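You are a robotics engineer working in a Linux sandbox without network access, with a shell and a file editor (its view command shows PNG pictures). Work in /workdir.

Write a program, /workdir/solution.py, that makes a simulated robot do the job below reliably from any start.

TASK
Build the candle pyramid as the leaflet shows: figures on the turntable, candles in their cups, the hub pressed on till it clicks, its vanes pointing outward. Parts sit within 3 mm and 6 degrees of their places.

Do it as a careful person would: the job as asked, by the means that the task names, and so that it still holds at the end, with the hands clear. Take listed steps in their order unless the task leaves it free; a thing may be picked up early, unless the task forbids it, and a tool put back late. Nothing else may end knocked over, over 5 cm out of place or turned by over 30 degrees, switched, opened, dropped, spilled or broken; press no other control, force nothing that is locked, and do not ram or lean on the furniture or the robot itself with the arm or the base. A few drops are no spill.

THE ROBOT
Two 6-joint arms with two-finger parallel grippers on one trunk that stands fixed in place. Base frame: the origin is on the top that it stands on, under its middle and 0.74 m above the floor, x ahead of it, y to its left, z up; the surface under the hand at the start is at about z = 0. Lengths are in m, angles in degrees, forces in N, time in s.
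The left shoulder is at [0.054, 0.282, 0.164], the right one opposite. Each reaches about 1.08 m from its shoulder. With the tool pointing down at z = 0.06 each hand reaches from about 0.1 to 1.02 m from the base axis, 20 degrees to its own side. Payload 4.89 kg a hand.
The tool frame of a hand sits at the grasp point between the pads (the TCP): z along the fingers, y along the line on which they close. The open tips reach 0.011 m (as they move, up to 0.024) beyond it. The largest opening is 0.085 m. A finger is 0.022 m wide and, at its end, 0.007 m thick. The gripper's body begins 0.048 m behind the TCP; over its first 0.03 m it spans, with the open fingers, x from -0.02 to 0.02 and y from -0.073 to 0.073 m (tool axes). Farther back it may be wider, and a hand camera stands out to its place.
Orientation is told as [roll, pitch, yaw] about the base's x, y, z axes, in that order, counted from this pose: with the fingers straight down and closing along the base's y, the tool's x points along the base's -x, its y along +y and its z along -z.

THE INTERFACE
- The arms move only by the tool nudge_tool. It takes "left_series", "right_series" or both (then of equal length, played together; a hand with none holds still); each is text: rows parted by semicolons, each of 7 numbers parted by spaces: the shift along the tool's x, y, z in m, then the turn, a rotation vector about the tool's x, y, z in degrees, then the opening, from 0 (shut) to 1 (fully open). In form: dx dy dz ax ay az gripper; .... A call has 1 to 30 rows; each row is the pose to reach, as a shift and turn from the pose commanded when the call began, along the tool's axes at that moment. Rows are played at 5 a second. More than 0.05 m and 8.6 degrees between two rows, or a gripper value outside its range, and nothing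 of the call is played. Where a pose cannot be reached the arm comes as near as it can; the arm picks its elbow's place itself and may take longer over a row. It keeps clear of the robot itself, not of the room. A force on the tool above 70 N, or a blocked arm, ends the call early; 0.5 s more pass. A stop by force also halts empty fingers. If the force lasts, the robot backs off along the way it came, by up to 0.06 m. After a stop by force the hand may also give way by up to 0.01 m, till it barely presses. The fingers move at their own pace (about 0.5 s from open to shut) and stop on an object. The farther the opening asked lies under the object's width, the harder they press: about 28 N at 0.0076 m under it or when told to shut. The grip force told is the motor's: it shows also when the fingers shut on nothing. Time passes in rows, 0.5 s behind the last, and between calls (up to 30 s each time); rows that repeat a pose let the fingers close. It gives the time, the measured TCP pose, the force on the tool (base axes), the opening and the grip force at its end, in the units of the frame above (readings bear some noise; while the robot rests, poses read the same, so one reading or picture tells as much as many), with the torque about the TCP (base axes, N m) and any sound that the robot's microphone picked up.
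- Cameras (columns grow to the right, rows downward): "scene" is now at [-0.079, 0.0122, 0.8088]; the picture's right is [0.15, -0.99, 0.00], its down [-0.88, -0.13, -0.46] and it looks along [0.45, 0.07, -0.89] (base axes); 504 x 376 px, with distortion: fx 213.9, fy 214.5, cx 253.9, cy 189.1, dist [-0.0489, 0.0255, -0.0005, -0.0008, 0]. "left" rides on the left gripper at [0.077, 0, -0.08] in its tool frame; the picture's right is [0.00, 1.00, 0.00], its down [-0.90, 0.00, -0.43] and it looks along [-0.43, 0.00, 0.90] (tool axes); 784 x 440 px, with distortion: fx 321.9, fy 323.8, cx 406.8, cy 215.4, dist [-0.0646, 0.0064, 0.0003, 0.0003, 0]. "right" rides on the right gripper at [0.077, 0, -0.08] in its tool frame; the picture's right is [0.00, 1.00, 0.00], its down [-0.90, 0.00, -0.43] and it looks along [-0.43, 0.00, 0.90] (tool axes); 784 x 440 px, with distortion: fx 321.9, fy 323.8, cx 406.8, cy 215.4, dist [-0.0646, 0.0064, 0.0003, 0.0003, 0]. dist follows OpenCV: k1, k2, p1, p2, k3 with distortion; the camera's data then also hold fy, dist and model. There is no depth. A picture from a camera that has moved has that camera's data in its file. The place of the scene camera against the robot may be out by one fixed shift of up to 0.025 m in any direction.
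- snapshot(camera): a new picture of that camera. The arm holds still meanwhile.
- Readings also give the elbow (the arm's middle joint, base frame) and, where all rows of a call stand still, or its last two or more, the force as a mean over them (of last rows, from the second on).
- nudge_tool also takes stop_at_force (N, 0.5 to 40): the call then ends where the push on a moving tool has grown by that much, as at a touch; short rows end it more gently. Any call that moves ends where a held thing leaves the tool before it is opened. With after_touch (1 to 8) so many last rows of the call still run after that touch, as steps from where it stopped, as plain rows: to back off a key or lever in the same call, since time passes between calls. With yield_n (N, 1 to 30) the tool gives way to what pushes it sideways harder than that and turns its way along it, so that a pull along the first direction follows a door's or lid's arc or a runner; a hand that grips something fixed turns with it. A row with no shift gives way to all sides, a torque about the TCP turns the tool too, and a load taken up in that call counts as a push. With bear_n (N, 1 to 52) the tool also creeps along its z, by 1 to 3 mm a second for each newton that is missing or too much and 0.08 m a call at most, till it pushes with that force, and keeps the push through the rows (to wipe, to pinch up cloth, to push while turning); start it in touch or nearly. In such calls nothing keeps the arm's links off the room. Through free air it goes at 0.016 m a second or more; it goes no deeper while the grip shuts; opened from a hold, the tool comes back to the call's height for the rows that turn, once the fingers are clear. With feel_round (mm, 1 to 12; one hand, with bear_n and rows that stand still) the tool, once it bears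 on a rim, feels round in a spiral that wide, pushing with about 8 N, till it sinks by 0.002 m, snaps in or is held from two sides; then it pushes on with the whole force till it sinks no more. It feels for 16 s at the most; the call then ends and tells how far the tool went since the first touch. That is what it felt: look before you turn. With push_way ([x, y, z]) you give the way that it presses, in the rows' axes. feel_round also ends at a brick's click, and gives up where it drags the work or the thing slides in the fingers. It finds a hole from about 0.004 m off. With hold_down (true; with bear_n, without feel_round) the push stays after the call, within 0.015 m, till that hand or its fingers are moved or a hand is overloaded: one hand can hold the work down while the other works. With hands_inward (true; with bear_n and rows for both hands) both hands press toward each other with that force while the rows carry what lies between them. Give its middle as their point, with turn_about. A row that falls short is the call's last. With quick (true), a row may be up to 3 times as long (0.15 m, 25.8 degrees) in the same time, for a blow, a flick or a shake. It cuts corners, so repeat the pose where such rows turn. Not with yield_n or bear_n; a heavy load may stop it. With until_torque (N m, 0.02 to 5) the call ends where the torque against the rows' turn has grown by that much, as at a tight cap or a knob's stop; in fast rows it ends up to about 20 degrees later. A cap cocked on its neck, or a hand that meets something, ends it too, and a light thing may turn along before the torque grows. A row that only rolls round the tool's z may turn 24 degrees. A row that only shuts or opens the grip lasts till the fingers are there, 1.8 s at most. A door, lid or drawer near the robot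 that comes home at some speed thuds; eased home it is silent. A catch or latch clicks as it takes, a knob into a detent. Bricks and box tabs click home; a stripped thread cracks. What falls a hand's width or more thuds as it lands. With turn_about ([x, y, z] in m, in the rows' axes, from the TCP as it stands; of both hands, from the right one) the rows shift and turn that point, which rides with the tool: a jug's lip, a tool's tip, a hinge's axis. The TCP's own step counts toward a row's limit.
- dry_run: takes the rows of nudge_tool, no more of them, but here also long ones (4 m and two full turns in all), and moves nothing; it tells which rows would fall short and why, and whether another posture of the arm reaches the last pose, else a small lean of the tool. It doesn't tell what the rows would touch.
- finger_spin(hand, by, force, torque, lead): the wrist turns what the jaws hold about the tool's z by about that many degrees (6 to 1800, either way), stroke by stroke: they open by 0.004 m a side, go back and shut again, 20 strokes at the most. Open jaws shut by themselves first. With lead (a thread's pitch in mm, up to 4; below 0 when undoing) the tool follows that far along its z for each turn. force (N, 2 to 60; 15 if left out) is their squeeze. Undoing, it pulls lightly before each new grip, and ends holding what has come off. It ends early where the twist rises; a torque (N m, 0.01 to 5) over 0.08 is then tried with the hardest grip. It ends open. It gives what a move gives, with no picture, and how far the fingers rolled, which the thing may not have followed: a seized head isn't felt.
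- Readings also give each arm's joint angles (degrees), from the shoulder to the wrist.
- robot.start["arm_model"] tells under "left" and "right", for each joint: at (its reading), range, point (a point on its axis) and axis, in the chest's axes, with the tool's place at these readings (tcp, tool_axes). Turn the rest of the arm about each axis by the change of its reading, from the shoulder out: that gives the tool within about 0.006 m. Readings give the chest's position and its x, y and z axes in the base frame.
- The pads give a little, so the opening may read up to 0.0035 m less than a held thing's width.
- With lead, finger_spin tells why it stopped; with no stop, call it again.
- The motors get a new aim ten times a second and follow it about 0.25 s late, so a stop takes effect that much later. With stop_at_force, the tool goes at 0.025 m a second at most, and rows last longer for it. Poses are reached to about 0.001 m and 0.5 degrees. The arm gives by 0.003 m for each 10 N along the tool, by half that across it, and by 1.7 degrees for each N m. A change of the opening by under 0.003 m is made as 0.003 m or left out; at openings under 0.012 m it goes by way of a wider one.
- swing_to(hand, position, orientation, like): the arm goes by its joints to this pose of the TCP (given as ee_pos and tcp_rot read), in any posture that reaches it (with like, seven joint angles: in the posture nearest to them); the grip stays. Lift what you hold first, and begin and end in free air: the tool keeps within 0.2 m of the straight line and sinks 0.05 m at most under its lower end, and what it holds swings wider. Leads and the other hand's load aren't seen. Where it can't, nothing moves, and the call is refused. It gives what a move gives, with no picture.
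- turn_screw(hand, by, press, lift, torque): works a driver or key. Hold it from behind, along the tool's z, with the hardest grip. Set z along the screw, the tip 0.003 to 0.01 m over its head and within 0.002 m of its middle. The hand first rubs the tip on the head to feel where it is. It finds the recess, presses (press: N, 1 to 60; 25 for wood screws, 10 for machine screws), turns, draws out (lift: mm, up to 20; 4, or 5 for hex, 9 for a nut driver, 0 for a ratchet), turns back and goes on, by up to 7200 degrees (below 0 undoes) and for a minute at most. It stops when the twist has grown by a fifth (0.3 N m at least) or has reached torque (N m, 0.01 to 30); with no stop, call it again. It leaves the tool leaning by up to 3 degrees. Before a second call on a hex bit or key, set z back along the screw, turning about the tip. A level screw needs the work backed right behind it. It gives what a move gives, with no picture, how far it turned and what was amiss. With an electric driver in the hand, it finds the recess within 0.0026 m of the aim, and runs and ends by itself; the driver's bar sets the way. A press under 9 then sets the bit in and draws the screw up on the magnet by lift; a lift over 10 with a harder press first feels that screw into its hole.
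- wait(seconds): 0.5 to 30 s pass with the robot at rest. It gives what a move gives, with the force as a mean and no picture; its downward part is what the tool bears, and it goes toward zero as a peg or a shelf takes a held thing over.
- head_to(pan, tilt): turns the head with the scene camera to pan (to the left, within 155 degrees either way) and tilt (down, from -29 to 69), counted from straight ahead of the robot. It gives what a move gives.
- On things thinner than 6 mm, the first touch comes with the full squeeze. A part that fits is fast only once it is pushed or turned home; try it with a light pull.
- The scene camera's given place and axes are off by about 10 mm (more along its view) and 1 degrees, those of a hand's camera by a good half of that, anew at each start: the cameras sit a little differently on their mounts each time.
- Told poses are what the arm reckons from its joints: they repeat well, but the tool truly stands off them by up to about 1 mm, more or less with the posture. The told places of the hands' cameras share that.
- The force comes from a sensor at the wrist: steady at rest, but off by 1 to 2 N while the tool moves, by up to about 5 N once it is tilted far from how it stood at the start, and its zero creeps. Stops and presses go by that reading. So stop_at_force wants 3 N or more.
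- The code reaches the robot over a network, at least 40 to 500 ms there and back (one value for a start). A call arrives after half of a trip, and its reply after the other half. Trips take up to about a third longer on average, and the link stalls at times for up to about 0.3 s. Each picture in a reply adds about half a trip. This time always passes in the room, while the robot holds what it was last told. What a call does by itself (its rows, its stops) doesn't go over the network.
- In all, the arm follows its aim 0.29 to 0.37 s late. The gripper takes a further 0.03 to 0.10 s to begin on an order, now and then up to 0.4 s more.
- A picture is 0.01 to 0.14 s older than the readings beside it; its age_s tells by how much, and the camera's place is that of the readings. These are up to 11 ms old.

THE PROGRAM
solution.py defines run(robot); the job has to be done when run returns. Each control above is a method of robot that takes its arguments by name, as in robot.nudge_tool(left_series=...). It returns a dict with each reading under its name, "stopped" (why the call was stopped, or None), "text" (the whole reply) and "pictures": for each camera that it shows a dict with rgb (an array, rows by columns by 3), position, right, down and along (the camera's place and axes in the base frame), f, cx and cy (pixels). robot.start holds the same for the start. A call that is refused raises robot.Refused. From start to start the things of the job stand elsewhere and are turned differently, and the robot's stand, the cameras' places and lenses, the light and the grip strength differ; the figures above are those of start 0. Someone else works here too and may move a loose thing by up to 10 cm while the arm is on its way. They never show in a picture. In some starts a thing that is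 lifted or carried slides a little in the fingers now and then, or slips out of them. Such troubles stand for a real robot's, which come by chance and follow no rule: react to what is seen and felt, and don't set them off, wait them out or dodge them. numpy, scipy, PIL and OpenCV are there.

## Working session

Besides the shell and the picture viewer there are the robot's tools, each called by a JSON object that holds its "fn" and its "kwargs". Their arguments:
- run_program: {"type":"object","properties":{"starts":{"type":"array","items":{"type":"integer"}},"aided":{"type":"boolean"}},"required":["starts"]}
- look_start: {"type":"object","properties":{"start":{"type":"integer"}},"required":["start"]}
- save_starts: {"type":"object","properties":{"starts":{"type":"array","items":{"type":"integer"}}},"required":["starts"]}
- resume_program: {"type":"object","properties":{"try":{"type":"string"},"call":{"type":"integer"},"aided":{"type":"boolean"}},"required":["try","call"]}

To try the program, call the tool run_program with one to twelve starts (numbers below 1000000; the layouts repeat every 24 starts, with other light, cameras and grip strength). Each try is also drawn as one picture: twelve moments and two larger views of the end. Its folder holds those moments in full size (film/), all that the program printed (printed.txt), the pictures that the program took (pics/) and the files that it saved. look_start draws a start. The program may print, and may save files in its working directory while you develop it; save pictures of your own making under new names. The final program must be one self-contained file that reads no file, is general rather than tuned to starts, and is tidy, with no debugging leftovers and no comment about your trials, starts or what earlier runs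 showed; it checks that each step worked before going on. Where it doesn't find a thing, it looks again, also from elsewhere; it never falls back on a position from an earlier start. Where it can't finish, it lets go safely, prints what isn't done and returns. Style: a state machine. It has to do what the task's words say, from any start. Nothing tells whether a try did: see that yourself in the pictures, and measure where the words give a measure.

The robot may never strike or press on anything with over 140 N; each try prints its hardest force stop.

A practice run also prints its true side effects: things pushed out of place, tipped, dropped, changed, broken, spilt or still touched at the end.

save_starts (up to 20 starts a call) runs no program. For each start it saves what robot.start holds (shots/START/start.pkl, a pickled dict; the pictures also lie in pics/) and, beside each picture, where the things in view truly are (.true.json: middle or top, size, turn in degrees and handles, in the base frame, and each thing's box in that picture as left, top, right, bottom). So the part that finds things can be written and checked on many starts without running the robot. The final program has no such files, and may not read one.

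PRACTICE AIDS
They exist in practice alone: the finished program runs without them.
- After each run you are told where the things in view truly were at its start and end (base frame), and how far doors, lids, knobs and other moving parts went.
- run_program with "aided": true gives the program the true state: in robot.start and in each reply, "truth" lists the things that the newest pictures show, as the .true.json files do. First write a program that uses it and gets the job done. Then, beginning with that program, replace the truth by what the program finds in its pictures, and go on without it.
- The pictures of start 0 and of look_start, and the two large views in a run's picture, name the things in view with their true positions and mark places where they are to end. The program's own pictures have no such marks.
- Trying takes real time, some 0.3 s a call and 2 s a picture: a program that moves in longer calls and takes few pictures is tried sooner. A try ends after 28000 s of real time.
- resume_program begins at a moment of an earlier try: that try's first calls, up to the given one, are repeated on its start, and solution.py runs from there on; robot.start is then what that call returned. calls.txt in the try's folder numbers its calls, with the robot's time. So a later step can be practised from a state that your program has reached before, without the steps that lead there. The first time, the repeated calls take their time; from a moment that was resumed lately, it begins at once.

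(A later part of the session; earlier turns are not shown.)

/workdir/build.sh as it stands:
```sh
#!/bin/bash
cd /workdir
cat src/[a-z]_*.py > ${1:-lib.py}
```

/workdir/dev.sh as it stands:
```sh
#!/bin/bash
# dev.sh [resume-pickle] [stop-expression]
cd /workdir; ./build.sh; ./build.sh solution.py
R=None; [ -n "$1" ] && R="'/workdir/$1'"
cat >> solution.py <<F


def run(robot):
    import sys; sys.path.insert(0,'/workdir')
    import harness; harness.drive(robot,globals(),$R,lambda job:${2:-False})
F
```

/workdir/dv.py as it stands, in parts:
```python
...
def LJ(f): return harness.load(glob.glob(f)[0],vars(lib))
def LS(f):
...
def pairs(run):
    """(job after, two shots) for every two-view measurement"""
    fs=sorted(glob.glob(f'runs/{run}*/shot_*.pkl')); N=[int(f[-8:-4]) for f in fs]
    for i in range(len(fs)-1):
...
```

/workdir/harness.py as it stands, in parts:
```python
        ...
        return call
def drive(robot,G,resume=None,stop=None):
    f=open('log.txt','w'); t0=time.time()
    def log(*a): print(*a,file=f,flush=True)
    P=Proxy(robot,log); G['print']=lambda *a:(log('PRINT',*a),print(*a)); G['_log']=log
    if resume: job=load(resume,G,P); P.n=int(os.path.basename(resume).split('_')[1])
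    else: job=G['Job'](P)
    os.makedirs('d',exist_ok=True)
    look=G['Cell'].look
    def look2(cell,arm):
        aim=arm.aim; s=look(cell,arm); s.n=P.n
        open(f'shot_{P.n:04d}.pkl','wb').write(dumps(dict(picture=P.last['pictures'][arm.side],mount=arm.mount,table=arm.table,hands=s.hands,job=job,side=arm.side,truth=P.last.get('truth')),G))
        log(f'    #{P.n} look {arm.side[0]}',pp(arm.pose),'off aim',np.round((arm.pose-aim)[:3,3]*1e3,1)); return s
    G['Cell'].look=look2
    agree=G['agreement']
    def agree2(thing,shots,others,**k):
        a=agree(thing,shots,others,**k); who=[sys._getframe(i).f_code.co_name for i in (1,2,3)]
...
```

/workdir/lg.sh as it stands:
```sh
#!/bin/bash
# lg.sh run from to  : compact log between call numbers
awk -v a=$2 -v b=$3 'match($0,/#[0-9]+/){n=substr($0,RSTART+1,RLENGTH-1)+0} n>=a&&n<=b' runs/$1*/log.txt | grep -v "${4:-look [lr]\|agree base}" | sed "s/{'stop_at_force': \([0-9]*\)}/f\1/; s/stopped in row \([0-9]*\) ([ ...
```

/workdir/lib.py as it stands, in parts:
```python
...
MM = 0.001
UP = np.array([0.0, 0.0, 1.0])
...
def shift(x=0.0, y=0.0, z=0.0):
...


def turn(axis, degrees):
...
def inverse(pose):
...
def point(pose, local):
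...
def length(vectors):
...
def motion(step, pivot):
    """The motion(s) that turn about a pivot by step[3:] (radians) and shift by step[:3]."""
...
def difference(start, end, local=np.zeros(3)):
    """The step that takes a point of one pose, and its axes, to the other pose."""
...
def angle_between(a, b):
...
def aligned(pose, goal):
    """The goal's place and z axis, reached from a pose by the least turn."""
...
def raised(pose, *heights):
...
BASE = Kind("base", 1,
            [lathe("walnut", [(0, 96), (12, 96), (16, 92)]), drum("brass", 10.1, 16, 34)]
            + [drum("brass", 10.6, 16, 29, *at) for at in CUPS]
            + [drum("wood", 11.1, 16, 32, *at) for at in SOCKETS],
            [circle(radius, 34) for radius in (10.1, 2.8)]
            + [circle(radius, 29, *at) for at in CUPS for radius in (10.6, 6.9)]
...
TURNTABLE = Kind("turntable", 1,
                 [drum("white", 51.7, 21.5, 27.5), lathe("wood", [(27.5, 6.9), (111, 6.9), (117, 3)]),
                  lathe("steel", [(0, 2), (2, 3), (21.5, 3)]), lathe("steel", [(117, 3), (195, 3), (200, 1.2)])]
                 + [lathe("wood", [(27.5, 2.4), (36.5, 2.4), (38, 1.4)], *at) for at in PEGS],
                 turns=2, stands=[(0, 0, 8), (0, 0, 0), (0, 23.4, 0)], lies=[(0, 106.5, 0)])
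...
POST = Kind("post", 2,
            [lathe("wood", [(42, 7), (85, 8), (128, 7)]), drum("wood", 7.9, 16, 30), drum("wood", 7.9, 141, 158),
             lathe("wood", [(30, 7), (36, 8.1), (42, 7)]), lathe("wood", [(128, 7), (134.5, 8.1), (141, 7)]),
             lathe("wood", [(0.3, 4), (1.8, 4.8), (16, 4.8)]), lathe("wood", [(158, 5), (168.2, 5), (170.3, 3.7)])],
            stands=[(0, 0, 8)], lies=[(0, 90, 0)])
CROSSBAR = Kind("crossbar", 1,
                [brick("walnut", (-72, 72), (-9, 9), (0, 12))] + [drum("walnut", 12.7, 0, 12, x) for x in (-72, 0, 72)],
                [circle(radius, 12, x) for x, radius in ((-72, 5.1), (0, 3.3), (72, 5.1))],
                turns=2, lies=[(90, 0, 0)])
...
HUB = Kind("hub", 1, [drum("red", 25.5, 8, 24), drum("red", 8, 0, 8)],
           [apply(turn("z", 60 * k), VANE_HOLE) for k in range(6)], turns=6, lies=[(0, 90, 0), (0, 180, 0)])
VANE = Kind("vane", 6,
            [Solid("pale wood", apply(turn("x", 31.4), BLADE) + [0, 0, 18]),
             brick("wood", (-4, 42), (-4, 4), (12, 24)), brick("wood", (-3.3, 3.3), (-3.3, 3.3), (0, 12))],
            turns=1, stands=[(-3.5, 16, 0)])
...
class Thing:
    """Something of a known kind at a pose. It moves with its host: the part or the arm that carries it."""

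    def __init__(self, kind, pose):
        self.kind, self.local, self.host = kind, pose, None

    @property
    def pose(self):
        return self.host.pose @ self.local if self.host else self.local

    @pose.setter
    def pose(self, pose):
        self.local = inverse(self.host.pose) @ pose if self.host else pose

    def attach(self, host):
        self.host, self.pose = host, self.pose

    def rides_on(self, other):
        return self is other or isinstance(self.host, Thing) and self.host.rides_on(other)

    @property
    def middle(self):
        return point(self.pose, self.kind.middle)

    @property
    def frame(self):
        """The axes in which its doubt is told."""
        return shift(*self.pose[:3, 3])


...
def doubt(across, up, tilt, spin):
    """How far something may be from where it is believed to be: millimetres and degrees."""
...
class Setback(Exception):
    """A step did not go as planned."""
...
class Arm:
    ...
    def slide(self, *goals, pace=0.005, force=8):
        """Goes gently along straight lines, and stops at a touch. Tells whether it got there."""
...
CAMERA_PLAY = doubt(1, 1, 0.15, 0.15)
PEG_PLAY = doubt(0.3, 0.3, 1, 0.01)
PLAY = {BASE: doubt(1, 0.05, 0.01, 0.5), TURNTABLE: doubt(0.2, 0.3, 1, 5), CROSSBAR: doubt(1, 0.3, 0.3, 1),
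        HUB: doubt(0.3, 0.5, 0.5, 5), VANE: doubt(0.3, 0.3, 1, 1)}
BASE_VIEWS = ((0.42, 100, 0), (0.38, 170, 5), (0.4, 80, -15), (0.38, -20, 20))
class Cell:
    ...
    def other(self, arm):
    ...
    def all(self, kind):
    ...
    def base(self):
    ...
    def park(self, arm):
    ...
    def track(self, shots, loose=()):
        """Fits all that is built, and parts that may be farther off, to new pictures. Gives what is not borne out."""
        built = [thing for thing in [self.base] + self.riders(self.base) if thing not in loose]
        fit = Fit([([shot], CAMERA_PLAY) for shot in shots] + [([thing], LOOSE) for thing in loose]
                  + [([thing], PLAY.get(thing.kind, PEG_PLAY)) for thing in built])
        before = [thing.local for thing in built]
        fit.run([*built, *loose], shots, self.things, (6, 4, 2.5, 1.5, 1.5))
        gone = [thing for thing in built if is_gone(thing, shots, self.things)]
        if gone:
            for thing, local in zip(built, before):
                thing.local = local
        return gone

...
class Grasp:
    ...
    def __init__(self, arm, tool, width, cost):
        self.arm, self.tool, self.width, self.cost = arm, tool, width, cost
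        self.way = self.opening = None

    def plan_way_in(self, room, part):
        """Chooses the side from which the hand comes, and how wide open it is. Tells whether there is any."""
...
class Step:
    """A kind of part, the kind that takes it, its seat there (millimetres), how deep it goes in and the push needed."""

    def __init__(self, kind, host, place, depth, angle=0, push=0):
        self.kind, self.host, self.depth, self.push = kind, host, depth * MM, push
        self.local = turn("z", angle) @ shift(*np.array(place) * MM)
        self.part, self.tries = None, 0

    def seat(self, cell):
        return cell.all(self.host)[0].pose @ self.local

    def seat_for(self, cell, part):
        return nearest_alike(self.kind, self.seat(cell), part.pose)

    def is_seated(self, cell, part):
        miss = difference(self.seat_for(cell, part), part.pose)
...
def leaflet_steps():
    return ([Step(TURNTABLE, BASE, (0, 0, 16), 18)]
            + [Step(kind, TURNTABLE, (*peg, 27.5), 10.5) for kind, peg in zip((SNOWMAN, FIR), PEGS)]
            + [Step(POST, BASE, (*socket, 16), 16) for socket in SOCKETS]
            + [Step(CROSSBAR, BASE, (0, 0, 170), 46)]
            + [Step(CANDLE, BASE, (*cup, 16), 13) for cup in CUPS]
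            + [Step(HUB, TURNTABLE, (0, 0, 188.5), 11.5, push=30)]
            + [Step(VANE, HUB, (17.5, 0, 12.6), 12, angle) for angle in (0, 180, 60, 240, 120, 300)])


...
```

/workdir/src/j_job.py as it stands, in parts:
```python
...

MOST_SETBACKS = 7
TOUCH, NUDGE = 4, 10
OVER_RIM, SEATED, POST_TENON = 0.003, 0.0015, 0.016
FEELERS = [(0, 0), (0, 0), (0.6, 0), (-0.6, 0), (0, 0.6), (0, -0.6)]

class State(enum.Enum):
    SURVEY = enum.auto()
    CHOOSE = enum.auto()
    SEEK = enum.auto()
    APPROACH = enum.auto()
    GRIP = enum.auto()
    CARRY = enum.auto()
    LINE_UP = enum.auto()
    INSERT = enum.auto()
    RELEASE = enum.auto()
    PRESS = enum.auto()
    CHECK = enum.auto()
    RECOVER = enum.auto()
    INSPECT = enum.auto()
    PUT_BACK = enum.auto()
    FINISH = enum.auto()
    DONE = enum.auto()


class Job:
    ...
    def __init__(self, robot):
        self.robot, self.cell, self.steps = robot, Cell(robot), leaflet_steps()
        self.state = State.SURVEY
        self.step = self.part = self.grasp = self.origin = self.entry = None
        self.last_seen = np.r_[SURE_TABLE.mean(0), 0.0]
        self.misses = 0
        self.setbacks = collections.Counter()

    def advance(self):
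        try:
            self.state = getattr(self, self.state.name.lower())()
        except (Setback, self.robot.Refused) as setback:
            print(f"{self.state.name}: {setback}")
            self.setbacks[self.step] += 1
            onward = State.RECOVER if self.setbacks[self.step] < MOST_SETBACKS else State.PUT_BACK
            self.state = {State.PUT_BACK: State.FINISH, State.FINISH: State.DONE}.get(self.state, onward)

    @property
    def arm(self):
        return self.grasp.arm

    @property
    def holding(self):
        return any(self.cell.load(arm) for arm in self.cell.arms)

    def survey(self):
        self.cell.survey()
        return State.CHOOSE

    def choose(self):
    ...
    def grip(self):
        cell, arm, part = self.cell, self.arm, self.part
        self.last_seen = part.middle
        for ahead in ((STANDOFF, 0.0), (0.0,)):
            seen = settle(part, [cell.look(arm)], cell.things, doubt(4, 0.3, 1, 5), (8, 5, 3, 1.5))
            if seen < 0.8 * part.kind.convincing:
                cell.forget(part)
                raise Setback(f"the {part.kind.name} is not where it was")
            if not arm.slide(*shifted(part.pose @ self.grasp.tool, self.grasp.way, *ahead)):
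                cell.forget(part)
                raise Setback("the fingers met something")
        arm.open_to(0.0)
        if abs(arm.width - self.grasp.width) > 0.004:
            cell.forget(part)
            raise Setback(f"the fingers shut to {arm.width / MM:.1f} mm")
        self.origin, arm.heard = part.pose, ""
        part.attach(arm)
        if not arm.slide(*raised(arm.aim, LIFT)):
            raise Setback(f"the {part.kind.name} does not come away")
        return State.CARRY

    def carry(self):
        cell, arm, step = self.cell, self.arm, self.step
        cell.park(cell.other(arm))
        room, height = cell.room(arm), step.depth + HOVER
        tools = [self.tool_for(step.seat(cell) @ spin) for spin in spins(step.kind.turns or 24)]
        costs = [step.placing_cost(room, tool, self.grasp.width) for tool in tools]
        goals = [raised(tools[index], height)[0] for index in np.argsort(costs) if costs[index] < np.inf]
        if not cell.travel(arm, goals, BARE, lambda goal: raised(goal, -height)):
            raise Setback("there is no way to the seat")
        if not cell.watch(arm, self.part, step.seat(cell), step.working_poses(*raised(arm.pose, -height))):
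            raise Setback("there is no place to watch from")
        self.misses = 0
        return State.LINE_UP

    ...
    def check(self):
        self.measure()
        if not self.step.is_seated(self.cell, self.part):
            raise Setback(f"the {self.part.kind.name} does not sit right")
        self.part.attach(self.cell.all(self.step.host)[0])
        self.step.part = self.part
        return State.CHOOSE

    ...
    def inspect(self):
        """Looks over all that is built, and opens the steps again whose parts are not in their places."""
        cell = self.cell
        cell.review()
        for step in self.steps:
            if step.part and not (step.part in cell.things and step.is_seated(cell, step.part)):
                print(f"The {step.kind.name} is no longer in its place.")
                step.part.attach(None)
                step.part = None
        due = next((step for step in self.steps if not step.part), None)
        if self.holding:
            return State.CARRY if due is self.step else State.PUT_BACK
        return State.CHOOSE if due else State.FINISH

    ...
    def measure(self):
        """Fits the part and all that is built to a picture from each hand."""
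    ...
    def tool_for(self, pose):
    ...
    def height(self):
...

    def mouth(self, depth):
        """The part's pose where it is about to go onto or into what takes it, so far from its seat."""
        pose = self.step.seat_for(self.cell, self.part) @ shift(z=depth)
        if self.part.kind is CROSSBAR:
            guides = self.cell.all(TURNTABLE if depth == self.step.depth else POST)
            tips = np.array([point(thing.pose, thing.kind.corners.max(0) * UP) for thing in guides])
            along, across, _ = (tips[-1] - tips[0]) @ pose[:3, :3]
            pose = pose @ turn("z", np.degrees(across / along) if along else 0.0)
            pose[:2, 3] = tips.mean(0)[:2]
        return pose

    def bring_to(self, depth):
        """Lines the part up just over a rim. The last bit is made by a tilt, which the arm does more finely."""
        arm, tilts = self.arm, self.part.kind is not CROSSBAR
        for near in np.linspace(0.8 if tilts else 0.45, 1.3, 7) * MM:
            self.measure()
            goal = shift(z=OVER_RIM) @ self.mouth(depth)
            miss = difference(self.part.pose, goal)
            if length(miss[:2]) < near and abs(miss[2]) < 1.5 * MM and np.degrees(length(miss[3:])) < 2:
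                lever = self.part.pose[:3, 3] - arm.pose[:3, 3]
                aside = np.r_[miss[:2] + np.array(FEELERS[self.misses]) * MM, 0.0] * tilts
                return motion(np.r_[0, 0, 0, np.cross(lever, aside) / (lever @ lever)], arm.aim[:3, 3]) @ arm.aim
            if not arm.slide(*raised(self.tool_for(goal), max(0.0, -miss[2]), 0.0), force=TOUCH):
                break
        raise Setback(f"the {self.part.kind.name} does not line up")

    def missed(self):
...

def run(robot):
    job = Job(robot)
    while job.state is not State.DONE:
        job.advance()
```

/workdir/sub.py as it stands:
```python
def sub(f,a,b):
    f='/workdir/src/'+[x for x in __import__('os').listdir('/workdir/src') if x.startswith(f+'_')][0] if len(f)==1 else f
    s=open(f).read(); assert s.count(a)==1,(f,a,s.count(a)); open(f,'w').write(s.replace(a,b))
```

```bash
cd /workdir && cat > t.py <<'E'
from sub import sub
sub('b','''    """Something of a known kind at a pose. It moves with its host: the part or the arm that carries it."""

    def __init__(self, kind, pose):
        self.kind, self.local, self.host = kind, pose, None
''','''    """Something of a known kind at a pose. It moves with its host: the part or the arm that carries it.

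    Once it is built in, rest is how it sits on its host when nothing pushes it.
    """

    def __init__(self, kind, pose):
        self.kind, self.local = kind, pose
        self.host = self.rest = None
''')
sub('g','''PEG_PLAY = doubt(0.3, 0.3, 1, 0.01)
PLAY = {BASE: doubt(1, 0.05, 0.01, 0.5), TURNTABLE: doubt(0.2, 0.3, 1, 5), CROSSBAR: doubt(1, 0.3, 0.3, 1),
        HUB: doubt(0.3, 0.5, 0.5, 5), VANE: doubt(0.3, 0.3, 1, 1)}''','''PEG_PLAY = doubt(0.1, 0.3, 0.05, 0.01)
PLAY = {BASE: doubt(1, 0.05, 0.01, 0.5), TURNTABLE: doubt(0.1, 0.3, 0.05, 5), CROSSBAR: doubt(0.3, 0.3, 0.1, 0.3),
        HUB: doubt(0.3, 0.5, 0.5, 5), VANE: doubt(0.3, 0.3, 1, 1)}''')
sub('g','''        before = [thing.local for thing in built]
        fit.run(''','''        for thing in built[1:]:
            thing.local = aligned(thing.local, thing.rest)
        before = [thing.local for thing in built]
        fit.run(''')
sub('h','''    """A kind of part, the kind that takes it, its seat there (millimetres), how deep it goes in and the push needed."""

    def __init__(self, kind, host, place, depth, angle=0, push=0):
        self.kind, self.host, self.depth, self.push = kind, host, depth * MM, push
        self.local = turn("z", angle) @ shift(*np.array(place) * MM)
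        self.part, self.tries = None, 0
''','''    """A kind of part, the kind that takes it, its seat there and how deep it goes in (millimetres).

    push is the force that it needs, and sag the angle by which it hangs in its seat.
    """

    def __init__(self, kind, host, place, depth, angle=0, push=0, sag=0):
        self.kind, self.host, self.depth, self.push = kind, host, depth * MM, push
        self.local = turn("z", angle) @ shift(*np.array(place) * MM)
        self.rest = self.local @ turn("y", sag)
        self.part = None
''')
sub('h','''[Step(VANE, HUB, (17.5, 0, 12.6), 12, angle) for''','''[Step(VANE, HUB, (17.5, 0, 12.6), 12, angle, sag=4) for''')
sub('j','''FEELERS = [(0, 0), (0, 0), (0.6, 0), (-0.6, 0), (0, 0.6), (0, -0.6)]''','''FEELERS = np.array([(0, 0), (0, 0), (0, 0.8), (0, -0.8), (0.8, 0), (-0.8, 0)]) * MM''')
sub('j','''    INSERT = enum.auto()
''','''    ENTER = enum.auto()
    BACK_OUT = enum.auto()
    THREAD = enum.auto()
    INSERT = enum.auto()
''')
sub('j','self.origin = self.entry = None','self.origin = self.rim = self.entry = None')
sub('j','''        if abs(arm.width - self.grasp.width) > 0.004:''','''        if not 0.6 * self.grasp.width < arm.width < self.grasp.width + 0.004:''')
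sub('j','''        self.misses = 0
        return State.LINE_UP

    def line_up(self):
        self.entry = self.bring_to(self.step.depth)
        if self.part.kind is CROSSBAR:
            threaded = shift(z=-0.012) @ self.entry
            over_posts = self.tool_for(shift(z=OVER_RIM) @ self.mouth(POST_TENON))
            if not self.arm.slide(threaded, over_posts, pace=MM, force=TOUCH):
                return self.missed()
            self.entry = self.bring_to(POST_TENON)
        return State.INSERT

    def insert(self):
        arm, slack = self.arm, SEATED * (2 if self.step.push else 1)
        home = self.tool_for(self.mouth(0.0))
        arm.slide(*raised(self.entry, 0.0, -2 * OVER_RIM), *raised(home, -0.003), pace=MM, force=TOUCH)
        if (self.entry - arm.pose)[2, 3] < 2 * OVER_RIM:
            return self.missed()
        if self.height() > slack:
            arm.slide(*raised(arm.aim, -self.height() - 0.005), pace=MM, force=NUDGE)
        self.measure()
        return State.RELEASE if self.height() < slack else self.missed()
''','''        self.misses, self.rim = 0, step.depth
        return State.LINE_UP

    def line_up(self):
        """Brings the part to just over the rim. The last bit is made by a tilt, which the arm does more finely."""
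        arm, tilts = self.arm, self.part.kind is not CROSSBAR
        for near in np.linspace(0.8 if tilts else 0.45, 1.3, 7) * MM:
            self.measure()
            goal = self.mouth(self.rim) @ shift(*FEELERS[self.misses], OVER_RIM)
            miss = difference(self.part.pose, goal)
            if length(miss[:2]) < near and abs(miss[2]) < 1.5 * MM and length(miss[3:]) < near * (40 if tilts else 20):
                lever = self.part.pose[:3, 3] - arm.pose[:3, 3]
                tilt = np.cross(lever, miss[:3] * [1, 1, 0]) / (lever @ lever) * tilts
                self.entry = motion(np.r_[0, 0, 0, tilt], arm.aim[:3, 3]) @ arm.aim
                return State.ENTER
            if not arm.slide(*raised(self.tool_for(goal), max(0.0, -miss[2]), 0.0), force=TOUCH):
                break
        raise Setback(f"the {self.part.kind.name} does not line up")

    def enter(self):
        """Lowers the part past the rim. A crossbar that is caught at one end tips in the fingers unfelt."""
        if not self.arm.slide(*raised(self.entry, 0.0, -2 * OVER_RIM), pace=MM, force=TOUCH):
            return State.BACK_OUT
        if self.part.kind is not CROSSBAR:
            return State.INSERT
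        if self.rim > POST_TENON:
            return State.THREAD
        self.measure()
        return State.INSERT if angle_between(self.part.pose[:3, 2], UP) < 1.5 else State.BACK_OUT

    def back_out(self):
        self.arm.slide(self.entry)
        self.misses += 1
        if self.misses == len(FEELERS):
            raise Setback(f"the {self.part.kind.name} does not go in")
        return State.LINE_UP

    def thread(self):
        """Slides the crossbar down the axle to just over the posts."""
        if not self.arm.slide(self.tool_for(self.mouth(POST_TENON + OVER_RIM)), pace=2 * MM, force=TOUCH):
            return State.BACK_OUT
        self.misses, self.rim = 0, POST_TENON
        return State.LINE_UP

    def insert(self):
        arm, slack = self.arm, SEATED * (2 if self.step.push else 1)
        arm.slide(self.tool_for(self.mouth(-0.003)), pace=MM, force=TOUCH)
        if self.height() > slack:
            arm.slide(*raised(arm.aim, -self.height() - 0.005), pace=MM, force=NUDGE)
        self.measure()
        return State.RELEASE if self.height() < slack else State.BACK_OUT
''')
sub('j','''        self.step.part = self.part
        return State.CHOOSE''','''        self.step.part, self.part.rest = self.part, self.step.rest
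        return State.CHOOSE''')
s=open('src/j_job.py').read()
a=s.index('    def bring_to'); b=s.index('def run(robot)')
s=s[:a].rstrip()+'\n\n\n'+s[b:]
open('src/j_job.py','w').write(s)
sub('harness.py',"    else: job=G['Job'](P)\n","    else: job=G['Job'](P)\n    upgrade(job,G)\n")
sub('harness.py',"def drive(","""def upgrade(job,G):
    for s,n in zip(job.steps,G['leaflet_steps']()):
        s.__dict__.update({k:v for k,v in n.__dict__.items() if k!='part'})
        if s.part: s.part.rest=s.rest
    if not hasattr(job,'rim'): job.rim=job.step and job.step.depth
def drive(""")
E
python t.py; ./build.sh; export OMP_NUM_THREADS=1; cat > t.py <<'E'
from dv import *
# replay crossbar measurements with anchoring; compare to truth
for run in ('025_start48','025_start49','025_start53','025_start54','025_start55'):
    print(run); k=0
    for n,f,g in pairs(run):
        d=LJ(g); j=d['job']
        if not(j.step and j.step.kind is CROSSBAR and j.state.name=='LINE_UP'): continue
        k+=1
        if k>8: break
        S=[LS(f),LS(g)]; j=S[1].job; harness.upgrade(j,vars(lib)); c=j.cell
        c.track(S,[j.part]); B=inverse(c.base.pose)
        tip=lambda t:np.round(1e3*point(B@t.pose,t.kind.corners.max(0)*UP),1)[:2]
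        T={t['name']:t for s in S for t in s.truth}
        o=B[:3,:3]@(np.array(T['crossbar']['centre'])-T['pyramid base']['centre'])
        print(n,*[tip(t) for t in c.all(POST)+c.all(TURNTABLE)],'| bar',np.round(1e3*(B@j.part.pose)[:3,3],1),'true',np.round(o[:2]*1e3,1))
E
python t.py
```

```text
025_start48
257 [-72.1   0. ] [72. -0.] [-0.1  0. ] | bar [ -0.7  -0.  238.4] true [-0.9  0.1]
260 [-72.1   0. ] [72. -0.] [-0.  0.] | bar [ -0.3   0.9 218.7] true [0.3 0.9]
263 [-72.1   0. ] [72.  0.] [-0.1  0. ] | bar [ -0.1   0.7 218.7] true [0.3 0.9]
266 [-72.1   0. ] [72.  0.] [-0.1  0. ] | bar [  0.   -0.7 218.5] true [ 0.1 -0.1]
270 [-72.1   0.1] [72. -0.] [-0.  -0.1] | bar [ -0.5  -0.4 189.4] true [-0.1 -1. ]
273 [-72.2   0.1] [72. -0.] [-0.  -0.3] | bar [ -0.8  -1.3 189.3] true [-0.3 -2. ]
276 [-72.1   0.1] [72. -0.] [-0.  -0.3] | bar [ -0.6  -1.6 189.2] true [-0.3 -2. ]
279 [-72.1   0.1] [72. -0.] [-0.  -0.3] | bar [ -1.   -3.4 188.7] true [-0.6 -4. ]
025_start49
226 [-72.1  -0. ] [72.1 -0. ] [-0.1 -0. ] | bar [ -0.7  -1.4 240.8] true [ 0.1 -1.1]
229 [-72.1  -0. ] [72.1 -0. ] [-0.1 -0. ] | bar [ -0.4  -1.4 219.4] true [ 0.1 -1.1]
232 [-72.1  -0. ] [72.1 -0. ] [-0.1 -0. ] | bar [ -0.4  -1.4 219.3] true [ 0.1 -1.1]
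235 [-72.1  -0. ] [72.1 -0. ] [-0.1 -0. ] | bar [ -1.2  -0.2 219.2] true [-1.   0.9]
239 [-72.2  -0.1] [72.1 -0. ] [0.2 0. ] | bar [  0.8   0.3 188.9] true [1. 1.]
242 [-72.1  -0. ] [72.1 -0. ] [-0.   0.2] | bar [  0.1   1.4 188.9] true [1. 2.]
245 [-72.2  -0. ] [72.2 -0. ] [-0.   0.4] | bar [ -0.4   2.3 188.8] true [-0.1  3.9]
248 [-72.1  -0. ] [72.2 -0. ] [-0.1  0.1] | bar [  0.    1.4 189.5] true [-0.   1.9]
025_start53
237 [-72.  -0.] [72. -0.] [ 0.  -0.1] | bar [  1.7  -0.2 239.4] true [0.9 0.1]
240 [-72.   0.] [72.1 -0. ] [ 0.1 -0.1] | bar [  0.1  -0.  218.8] true [-1.1  1. ]
243 [-72.   0.] [72. -0.] [ 0.1 -0.1] | bar [  0.2   0.9 218.7] true [-0.1  2. ]
247 [-72.  -0.] [72. -0.] [ 0.1 -0.1] | bar [ -0.1   0.  188.3] true [-0.1  1. ]
250 [-72.  -0.] [72.1 -0. ] [0.  0.1] | bar [  0.    0.7 189.1] true [-0.1  2. ]
257 [-72.  -0.] [71.9  0. ] [-0.   0.1] | bar [ -0.    1.1 188.8] true [0.9 2.1]
260 [-72.   0.] [71.9  0. ] [0.2 0. ] | bar [ -1.2   1.  219.6] true [-1.1  2. ]
263 [-72.  -0.] [71.9  0. ] [0.2 0. ] | bar [ -0.    1.  218.5] true [-0.1  2. ]
025_start54
218 [72. -0.] [-72.2  -0.1] [0.1 0.1] | bar [  1.2  -0.1 239.3] true [2.  0.1]
221 [72. -0.] [-72.2  -0.1] [0.  0.1] | bar [  0.6   0.8 218.4] true [1. 1.]
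225 [72.  0.] [-72.2  -0. ] [0. 0.] | bar [ -0.1  -0.1 189.3] true [-0.  0.]
228 [72.  0.] [-72.2  -0. ] [0.  0.1] | bar [ -0.1   1.  189.1] true [-0.  1.]
231 [72.  0.] [-72.2  -0. ] [0.  0.3] | bar [ -0.1   1.6 189.1] true [-0.1  2. ]
235 [72.  0.] [-72.2  -0.1] [0.1 0.2] | bar [  0.8   1.5 189.2] true [0.9 2. ]
238 [72. -0.] [-72.2  -0.1] [0.1 0.1] | bar [ -0.1   2.6 219. ] true [-0.1  3. ]
241 [72. -0.] [-72.2  -0.1] [0.1 0.1] | bar [  1.    2.6 218.8] true [0.9 3. ]
025_start55
227 [-72.1  -0. ] [72.1 -0. ] [-0.1  0. ] | bar [ -3.   -1.  241.2] true [-2.9 -1.2]
230 [-72.1  -0. ] [72.1 -0. ] [-0.1  0. ] | bar [ -0.3   0.7 219.1] true [0. 1.]
234 [-72.1  -0. ] [72.1 -0. ] [-0.1  0.2] | bar [ -0.5   0.5 188.6] true [-0.  1.]
237 [-72.1  -0. ] [72.1 -0. ] [-0.1  0.2] | bar [ -0.1   1.2 189.2] true [-0.  1.]
244 [-72.  -0.] [71.9  0. ] [0.1 0.1] | bar [ -0.9   1.4 189.3] true [-0.1  2. ]
247 [-72.1  -0. ] [72.2 -0. ] [-0.1  0.1] | bar [  0.6   2.  219.2] true [0.9 2.1]
250 [-72.1  -0. ] [72.2 -0. ] [-0.1  0.1] | bar [ -0.2   0.4 218.8] true [0.1 0. ]
253 [-72.1  -0. ] [72.2 -0. ] [-0.1  0. ] | bar [ -0.2   0.3 218.8] true [0.1 0. ]
```

```bash
cd /workdir && cat > t.py <<'E'
from sub import sub
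s=open('src/j_job.py').read()
a=s.index('        pose = self.step.seat_for(self.cell, self.part) @ shift(z=depth)'); b=s.index('def run(robot)')
s=s[:a]+'        return self.step.seat_for(self.cell, self.part) @ shift(z=depth)\n\n\n'+s[b:]
s=s.replace('''    def mouth(self, depth):
        """The part's pose where it is about to go onto or into what takes it, so far from its seat."""
        return self.step.seat_for(self.cell, self.part) @ shift(z=depth)''','''    def over_seat(self, height):
        return self.step.seat_for(self.cell, self.part) @ shift(z=height)''').replace('self.mouth(','self.over_seat(')
open('src/j_job.py','w').write(s)
sub('j','''        cell.park(cell.other(arm))
        room, height''','''        self.grasp.uses += 1
        cell.park(cell.other(arm))
        room, height''')
sub('j','State.CARRY if due is self.step else','State.CARRY if due is self.step and self.grasp.uses < MOST_USES else')
sub('j','MOST_SETBACKS = 7','MOST_SETBACKS, MOST_USES = 8, 3')
sub('h','''        self.way = self.opening = None
''','''        self.way = self.opening = None
        self.uses = 0
''')
sub('harness.py',"    if not hasattr(job,'rim')","    if job.grasp and not hasattr(job.grasp,'uses'): job.grasp.uses=0\n    if not hasattr(job,'rim')")
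E
python t.py; ./dev.sh runs/025_start53/job_0230_CARRY.pkl "job.steps[5].part"
```

```text
(no output)
```

{"fn": "resume_program", "kwargs": {"try": "025_start53", "call": 230, "aided": true}}

```text
start 53: the program ran to its end; ended at 562 s after 28 calls; force stops 0; side effects: none; picture: runs/026_start53/film.png
truly, at the start (base frame, m): pyramid base middle [0.224, -0.083, 0.017], turned -92.0 degrees; turntable middle [0.238, 0.229, 0.1], turned 124.0 degrees; turned fir middle [0.319, 0.402, 0.028], turned -33.0 degrees; turned post middle [0.397, 0.226, 0.093], turned -85.0 degrees; turned post middle [0.401, 0.18, 0.093], turned -85.0 degrees; small candle middle [0.405, 0.134, 0.044], turned -85.0 degrees; small candle middle [0.409, 0.088, 0.044], turned -85.0 degrees; small candle middle [0.413, 0.042, 0.044], turned -85.0 degrees; small candle middle [0.417, -0.003, 0.044], turned -85.0 degrees; crossbar middle [0.452, -0.505, 0.006], turned 94.0 degrees; fan vane middle [0.29, -0.223, 0.018], turned 0.0 degrees; fan vane middle [0.29, -0.285, 0.018], turned 0.0 degrees; fan vane middle [0.29, -0.347, 0.018], turned 0.0 degrees; fan vane middle [0.51, -0.201, 0.018], turned -14.0 degrees; fan vane middle [0.496, -0.261, 0.018], turned -14.0 degrees; fan vane middle [0.482, -0.322, 0.018], turned -13.0 degrees
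truly, at the end (base frame, m): pyramid base middle [0.225, -0.083, 0.017], turned -92.0 degrees; turntable middle [0.225, -0.083, 0.116], turned -91.0 degrees; turned fir middle [0.192, -0.083, 0.071], turned -126.0 degrees; snowman middle [0.258, -0.084, 0.066], turned -9.0 degrees; turned post middle [0.222, -0.155, 0.101], turned 161.0 degrees; turned post middle [0.227, -0.011, 0.101], turned -164.0 degrees; small candle middle [0.406, 0.134, 0.044], turned -85.0 degrees; small candle middle [0.41, 0.089, 0.044], turned -85.0 degrees; small candle middle [0.413, 0.043, 0.044], turned -85.0 degrees; small candle middle [0.417, -0.003, 0.044], turned -85.0 degrees; crossbar middle [0.225, -0.083, 0.176], turned 88.0 degrees; fan vane middle [0.29, -0.223, 0.018], turned 0.0 degrees; fan vane middle [0.29, -0.285, 0.018], turned 0.0 degrees; fan vane middle [0.29, -0.347, 0.018], turned 0.0 degrees; fan vane middle [0.51, -0.201, 0.018], turned -14.0 degrees; fan vane middle [0.496, -0.261, 0.018], turned -14.0 degrees
done 6 calls 258 real 53 cpu 6
```

```bash
cd /workdir && ./lg.sh 026_start53 230 999 | cut -c1-130; ls runs/025_start55/job_04[789]*; ./dev.sh runs/025_start55/job_0498_RELEASE.pkl "(setattr(job.step,'push',30) or job.state.name in ('CHOOSE','RECOVER')) and (job.measure() is not None)"
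```

```text
CARRY #230 crossbar real 0 cpu 1
#232 r 30r  t517.8 [0.2238, -0.0828, 0.2658] F [0.3, -0.1, 0.0] w 0.0248   
#233 r 1r  t518.9 [0.2238, -0.0828, 0.2658] F [0.1, -0.3, 0.3] w 0.0248   
#234 l 5r  t521.7 [0.4814, 0.2373, 0.5809] F [0.0, 0.0, 0.9] w 0.0853   
#236 l 28r  t528.5 [0.3512, -0.0836, 0.2863] F [0.5, 0.1, -1.4] w 0.0853   
LINE_UP #236 crossbar real 13 cpu 2
agree crossbar 0.71 [225.4 -82.0 238.9] yaw 87.9 tilt 0.2
off seat [ 0.02  1.31 69.  ] [-0.2 -0.   0. ] change [0.6 0.2 0.4] [ 0.  -0.2 -0.1]
#239 r 8r f4 t532.3 [0.2248, -0.0834, 0.2456] F [0.8, -0.5, 0.6] w 0.0248   
agree crossbar 0.72 [226.3 -83.0 218.7] yaw 87.8 tilt 0.2
off seat [ 0.89  0.27 48.76] [-0.2 -0.   0. ] change [-0.1  0.2  0. ] [-0. -0.  0.]
#242 r 4r f4 t535.3 [0.2236, -0.0833, 0.2455] F [0.4, -0.4, 0.3] w 0.0248   
agree crossbar 0.71 [225.4 -82.7 218.6] yaw 87.8 tilt 0.2
off seat [-0.03  0.56 48.61] [-0.2 -0.   0. ] change [-0.1  0.1 -0.1] [-0. -0. -0.]
ENTER #244 crossbar real 26 cpu 4
#245 r 10r f4 t539.4 [0.2234, -0.0831, 0.2402] F [0.2, -0.3, 0.3] w 0.0248   
THREAD #245 crossbar real 28 cpu 4
#246 r 14r f4 t543.0 [0.2237, -0.0834, 0.2163] F [0.0, -0.3, 0.6] w 0.0248   
LINE_UP #246 crossbar real 31 cpu 4
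agree crossbar 0.75 [225.3 -83.1 189.4] yaw 87.9 tilt 0.3
off seat [-0.08  0.31 19.42] [0.4 0.1 0. ] change [-0.1 -0.1  0. ] [ 0.2  0.1 -0. ]
ENTER #248 crossbar real 34 cpu 4
#249 r 10r f4 t547.3 [0.2234, -0.0834, 0.2103] F [0.0, -0.1, 0.2] w 0.0248   
agree crossbar 0.76 [225.1 -83.1 183.2] yaw 87.9 tilt 0.2
off seat [-0.24  0.25 13.3 ] [ 0.3 -0.1  0. ] change [-0.3 -0.   0.1] [-0.2 -0.1  0. ]
INSERT #251 crossbar real 39 cpu 5
#252 r 19r f4 t552.7 [0.2238, -0.0834, 0.1974] F [0.4, -0.4, 1.3] w 0.0248 FSTOP 16 
agree crossbar 0.72 [225.1 -82.8 170.4] yaw 87.8 tilt 0.5
off seat [-0.3   0.56  0.42] [-0.   0.5  0. ] change [ 0.3 -0.1 -0. ] [ 0.5 -0.2  0. ]
RELEASE #254 crossbar real 47 cpu 6
#255 r 5r  t556.4 [0.2238, -0.0834, 0.1974] F [0.3, -0.4, 0.8] w 0.0329   
#256 r 17r f8 t560.7 [0.224, -0.0841, 0.2673] F [0.4, -0.4, 0.1] w 0.0329   
CHECK #256 crossbar real 50 cpu 6
agree crossbar 0.78 [225.3 -82.9 170.3] yaw 87.9 tilt 0.8
off seat [-0.17  0.52  0.34] [-0.1  0.8  0.1] change [ 0.2 -0.1 -0.1] [-0.   0.3  0. ]
CHOOSE #258 crossbar real 53 cpu 6
runs/025_start55/job_0470_CHECK.pkl
runs/025_start55/job_0472_APPROACH.pkl
runs/025_start55/job_0472_CHOOSE.pkl
runs/025_start55/job_0479_GRIP.pkl
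runs/025_start55/job_0485_CARRY.pkl
runs/025_start55/job_0490_LINE_UP.pkl
runs/025_start55/job_0495_INSERT.pkl
runs/025_start55/job_0498_RELEASE.pkl
```

{"fn": "resume_program", "kwargs": {"try": "025_start55", "call": 498, "aided": true}}

```text
start 55: the program ran to its end; ended at 1085 s after 12 calls; force stops 0; side effects: none; picture: runs/027_start55/film.png
truly, at the start (base frame, m): pyramid base middle [0.341, 0.04, 0.017], turned 176.0 degrees; turntable middle [0.157, 0.297, 0.093], turned 104.0 degrees; turned fir middle [0.348, 0.334, 0.028], turned 100.0 degrees; snowman middle [0.269, 0.459, 0.023], turned 112.0 degrees; turned post middle [0.416, 0.44, 0.093], turned -88.0 degrees; turned post middle [0.417, 0.394, 0.093], turned -88.0 degrees; small candle middle [0.419, 0.348, 0.044], turned -88.0 degrees; small candle middle [0.42, 0.302, 0.044], turned -88.0 degrees; small candle middle [0.422, 0.256, 0.044], turned -88.0 degrees; small candle middle [0.423, 0.21, 0.044], turned -88.0 degrees; crossbar middle [0.33, -0.393, 0.006], turned -154.0 degrees; fan vane middle [0.297, -0.136, 0.018], turned -1.0 degrees; fan vane middle [0.297, -0.198, 0.018], turned -1.0 degrees; fan vane middle [0.297, -0.26, 0.018], turned 0.0 degrees; fan vane middle [0.545, -0.056, 0.018], turned 0.0 degrees; fan vane middle [0.545, -0.118, 0.018], turned 0.0 degrees
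truly, at the end (base frame, m): pyramid base middle [0.341, 0.04, 0.017], turned 176.0 degrees; turntable middle [0.34, 0.041, 0.116], turned 1.0 degrees; turned fir middle [0.34, 0.073, 0.071], turned -72.0 degrees; snowman middle [0.341, 0.008, 0.066], turned 110.0 degrees; turned post middle [0.269, 0.045, 0.101], turned -176.0 degrees; turned post middle [0.412, 0.036, 0.101], turned -108.0 degrees; small candle middle [0.289, 0.099, 0.052], turned 163.0 degrees; small candle middle [0.282, -0.011, 0.052], turned 38.0 degrees; small candle middle [0.392, -0.018, 0.052], turned 70.0 degrees; small candle middle [0.399, 0.092, 0.052], turned 151.0 degrees; crossbar middle [0.34, 0.04, 0.176], turned -3.0 degrees; fan vane middle [0.297, -0.136, 0.018], turned -1.0 degrees; fan vane middle [0.297, -0.198, 0.018], turned -1.0 degrees; fan vane middle [0.297, -0.26, 0.018], turned 0.0 degrees; fan vane middle [0.273, 0.039, 0.228], turned -178.0 degrees; fan vane middle [0.546, -0.118, 0.018], turned 0.0 degrees
PRESS: 45.0 is not a number from 0.5 to 40
done 11 calls 509 real 21 cpu 3
```

```bash
cd /workdir && ./lg.sh 027_start55 230 999 | cut -c1-150
```

```text
RELEASE #498 vane real 0 cpu 1
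#499 r 5r  t1063.3 [0.3185, 0.039, 0.254] F [-1.7, 2.4, -0.3] w 0.016   
#500 r 16r f8 t1067.4 [0.3638, 0.0394, 0.3064] F [-2.2, 1.5, -0.8] w 0.016   
PRESS #500 vane real 3 cpu 1
agree vane 0.82 [323.0 40.9 217.2] yaw -178.1 tilt 3.7
off seat [0.13 0.01 0.27] [ 0.  -3.6  0.2] change [-0.8 -0.6  0.5] [-1.4 -3.9 -0.7]
#503 r 5r  t1071.0 [0.3637, 0.0394, 0.3064] F [-2.5, 1.6, -0.6] w 0.0   
#505 r 15r  t1075.1 [0.3208, 0.0407, 0.2801] F [-0.4, 0.4, -0.8] w 0.0   
#506 r 27r f30 t1081.4 [0.3206, 0.0415, 0.2638] F [-2.4, 0.9, 17.5] w 0.0   
#507 r 7r f40 t1083.7 [0.3204, 0.0404, 0.2806] F [-0.4, 0.2, -1.5] w 0.0   
PRINT PRESS: 45.0 is not a number from 0.5 to 40
RECOVER #507 vane real 18 cpu 2
agree vane 0.82 [322.9 40.9 217.6] yaw -179.9 tilt 3.1
off seat [ 0.23 -0.27  0.41] [-0.5 -2.7 -1.5] change [-0.2 -0.1  0.4] [-0.5  0.6 -1.9]
```

```bash
cd /workdir && python - <<'E'
from sub import sub
sub('j','(self.step.push, 1.5 * self.step.push)','(self.step.push, HARDEST)')
sub('j','arm.slide(above, force=40)','arm.slide(above, force=HARDEST)')
sub('j','TOUCH, NUDGE = 4, 10','TOUCH, NUDGE, HARDEST = 4, 10, 40')
E
./dev.sh; df -h /workdir | tail -1; du -sh runs
```

```text
/dev/vda        252G  5.5G   76G   7% /
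4.0G	runs
```

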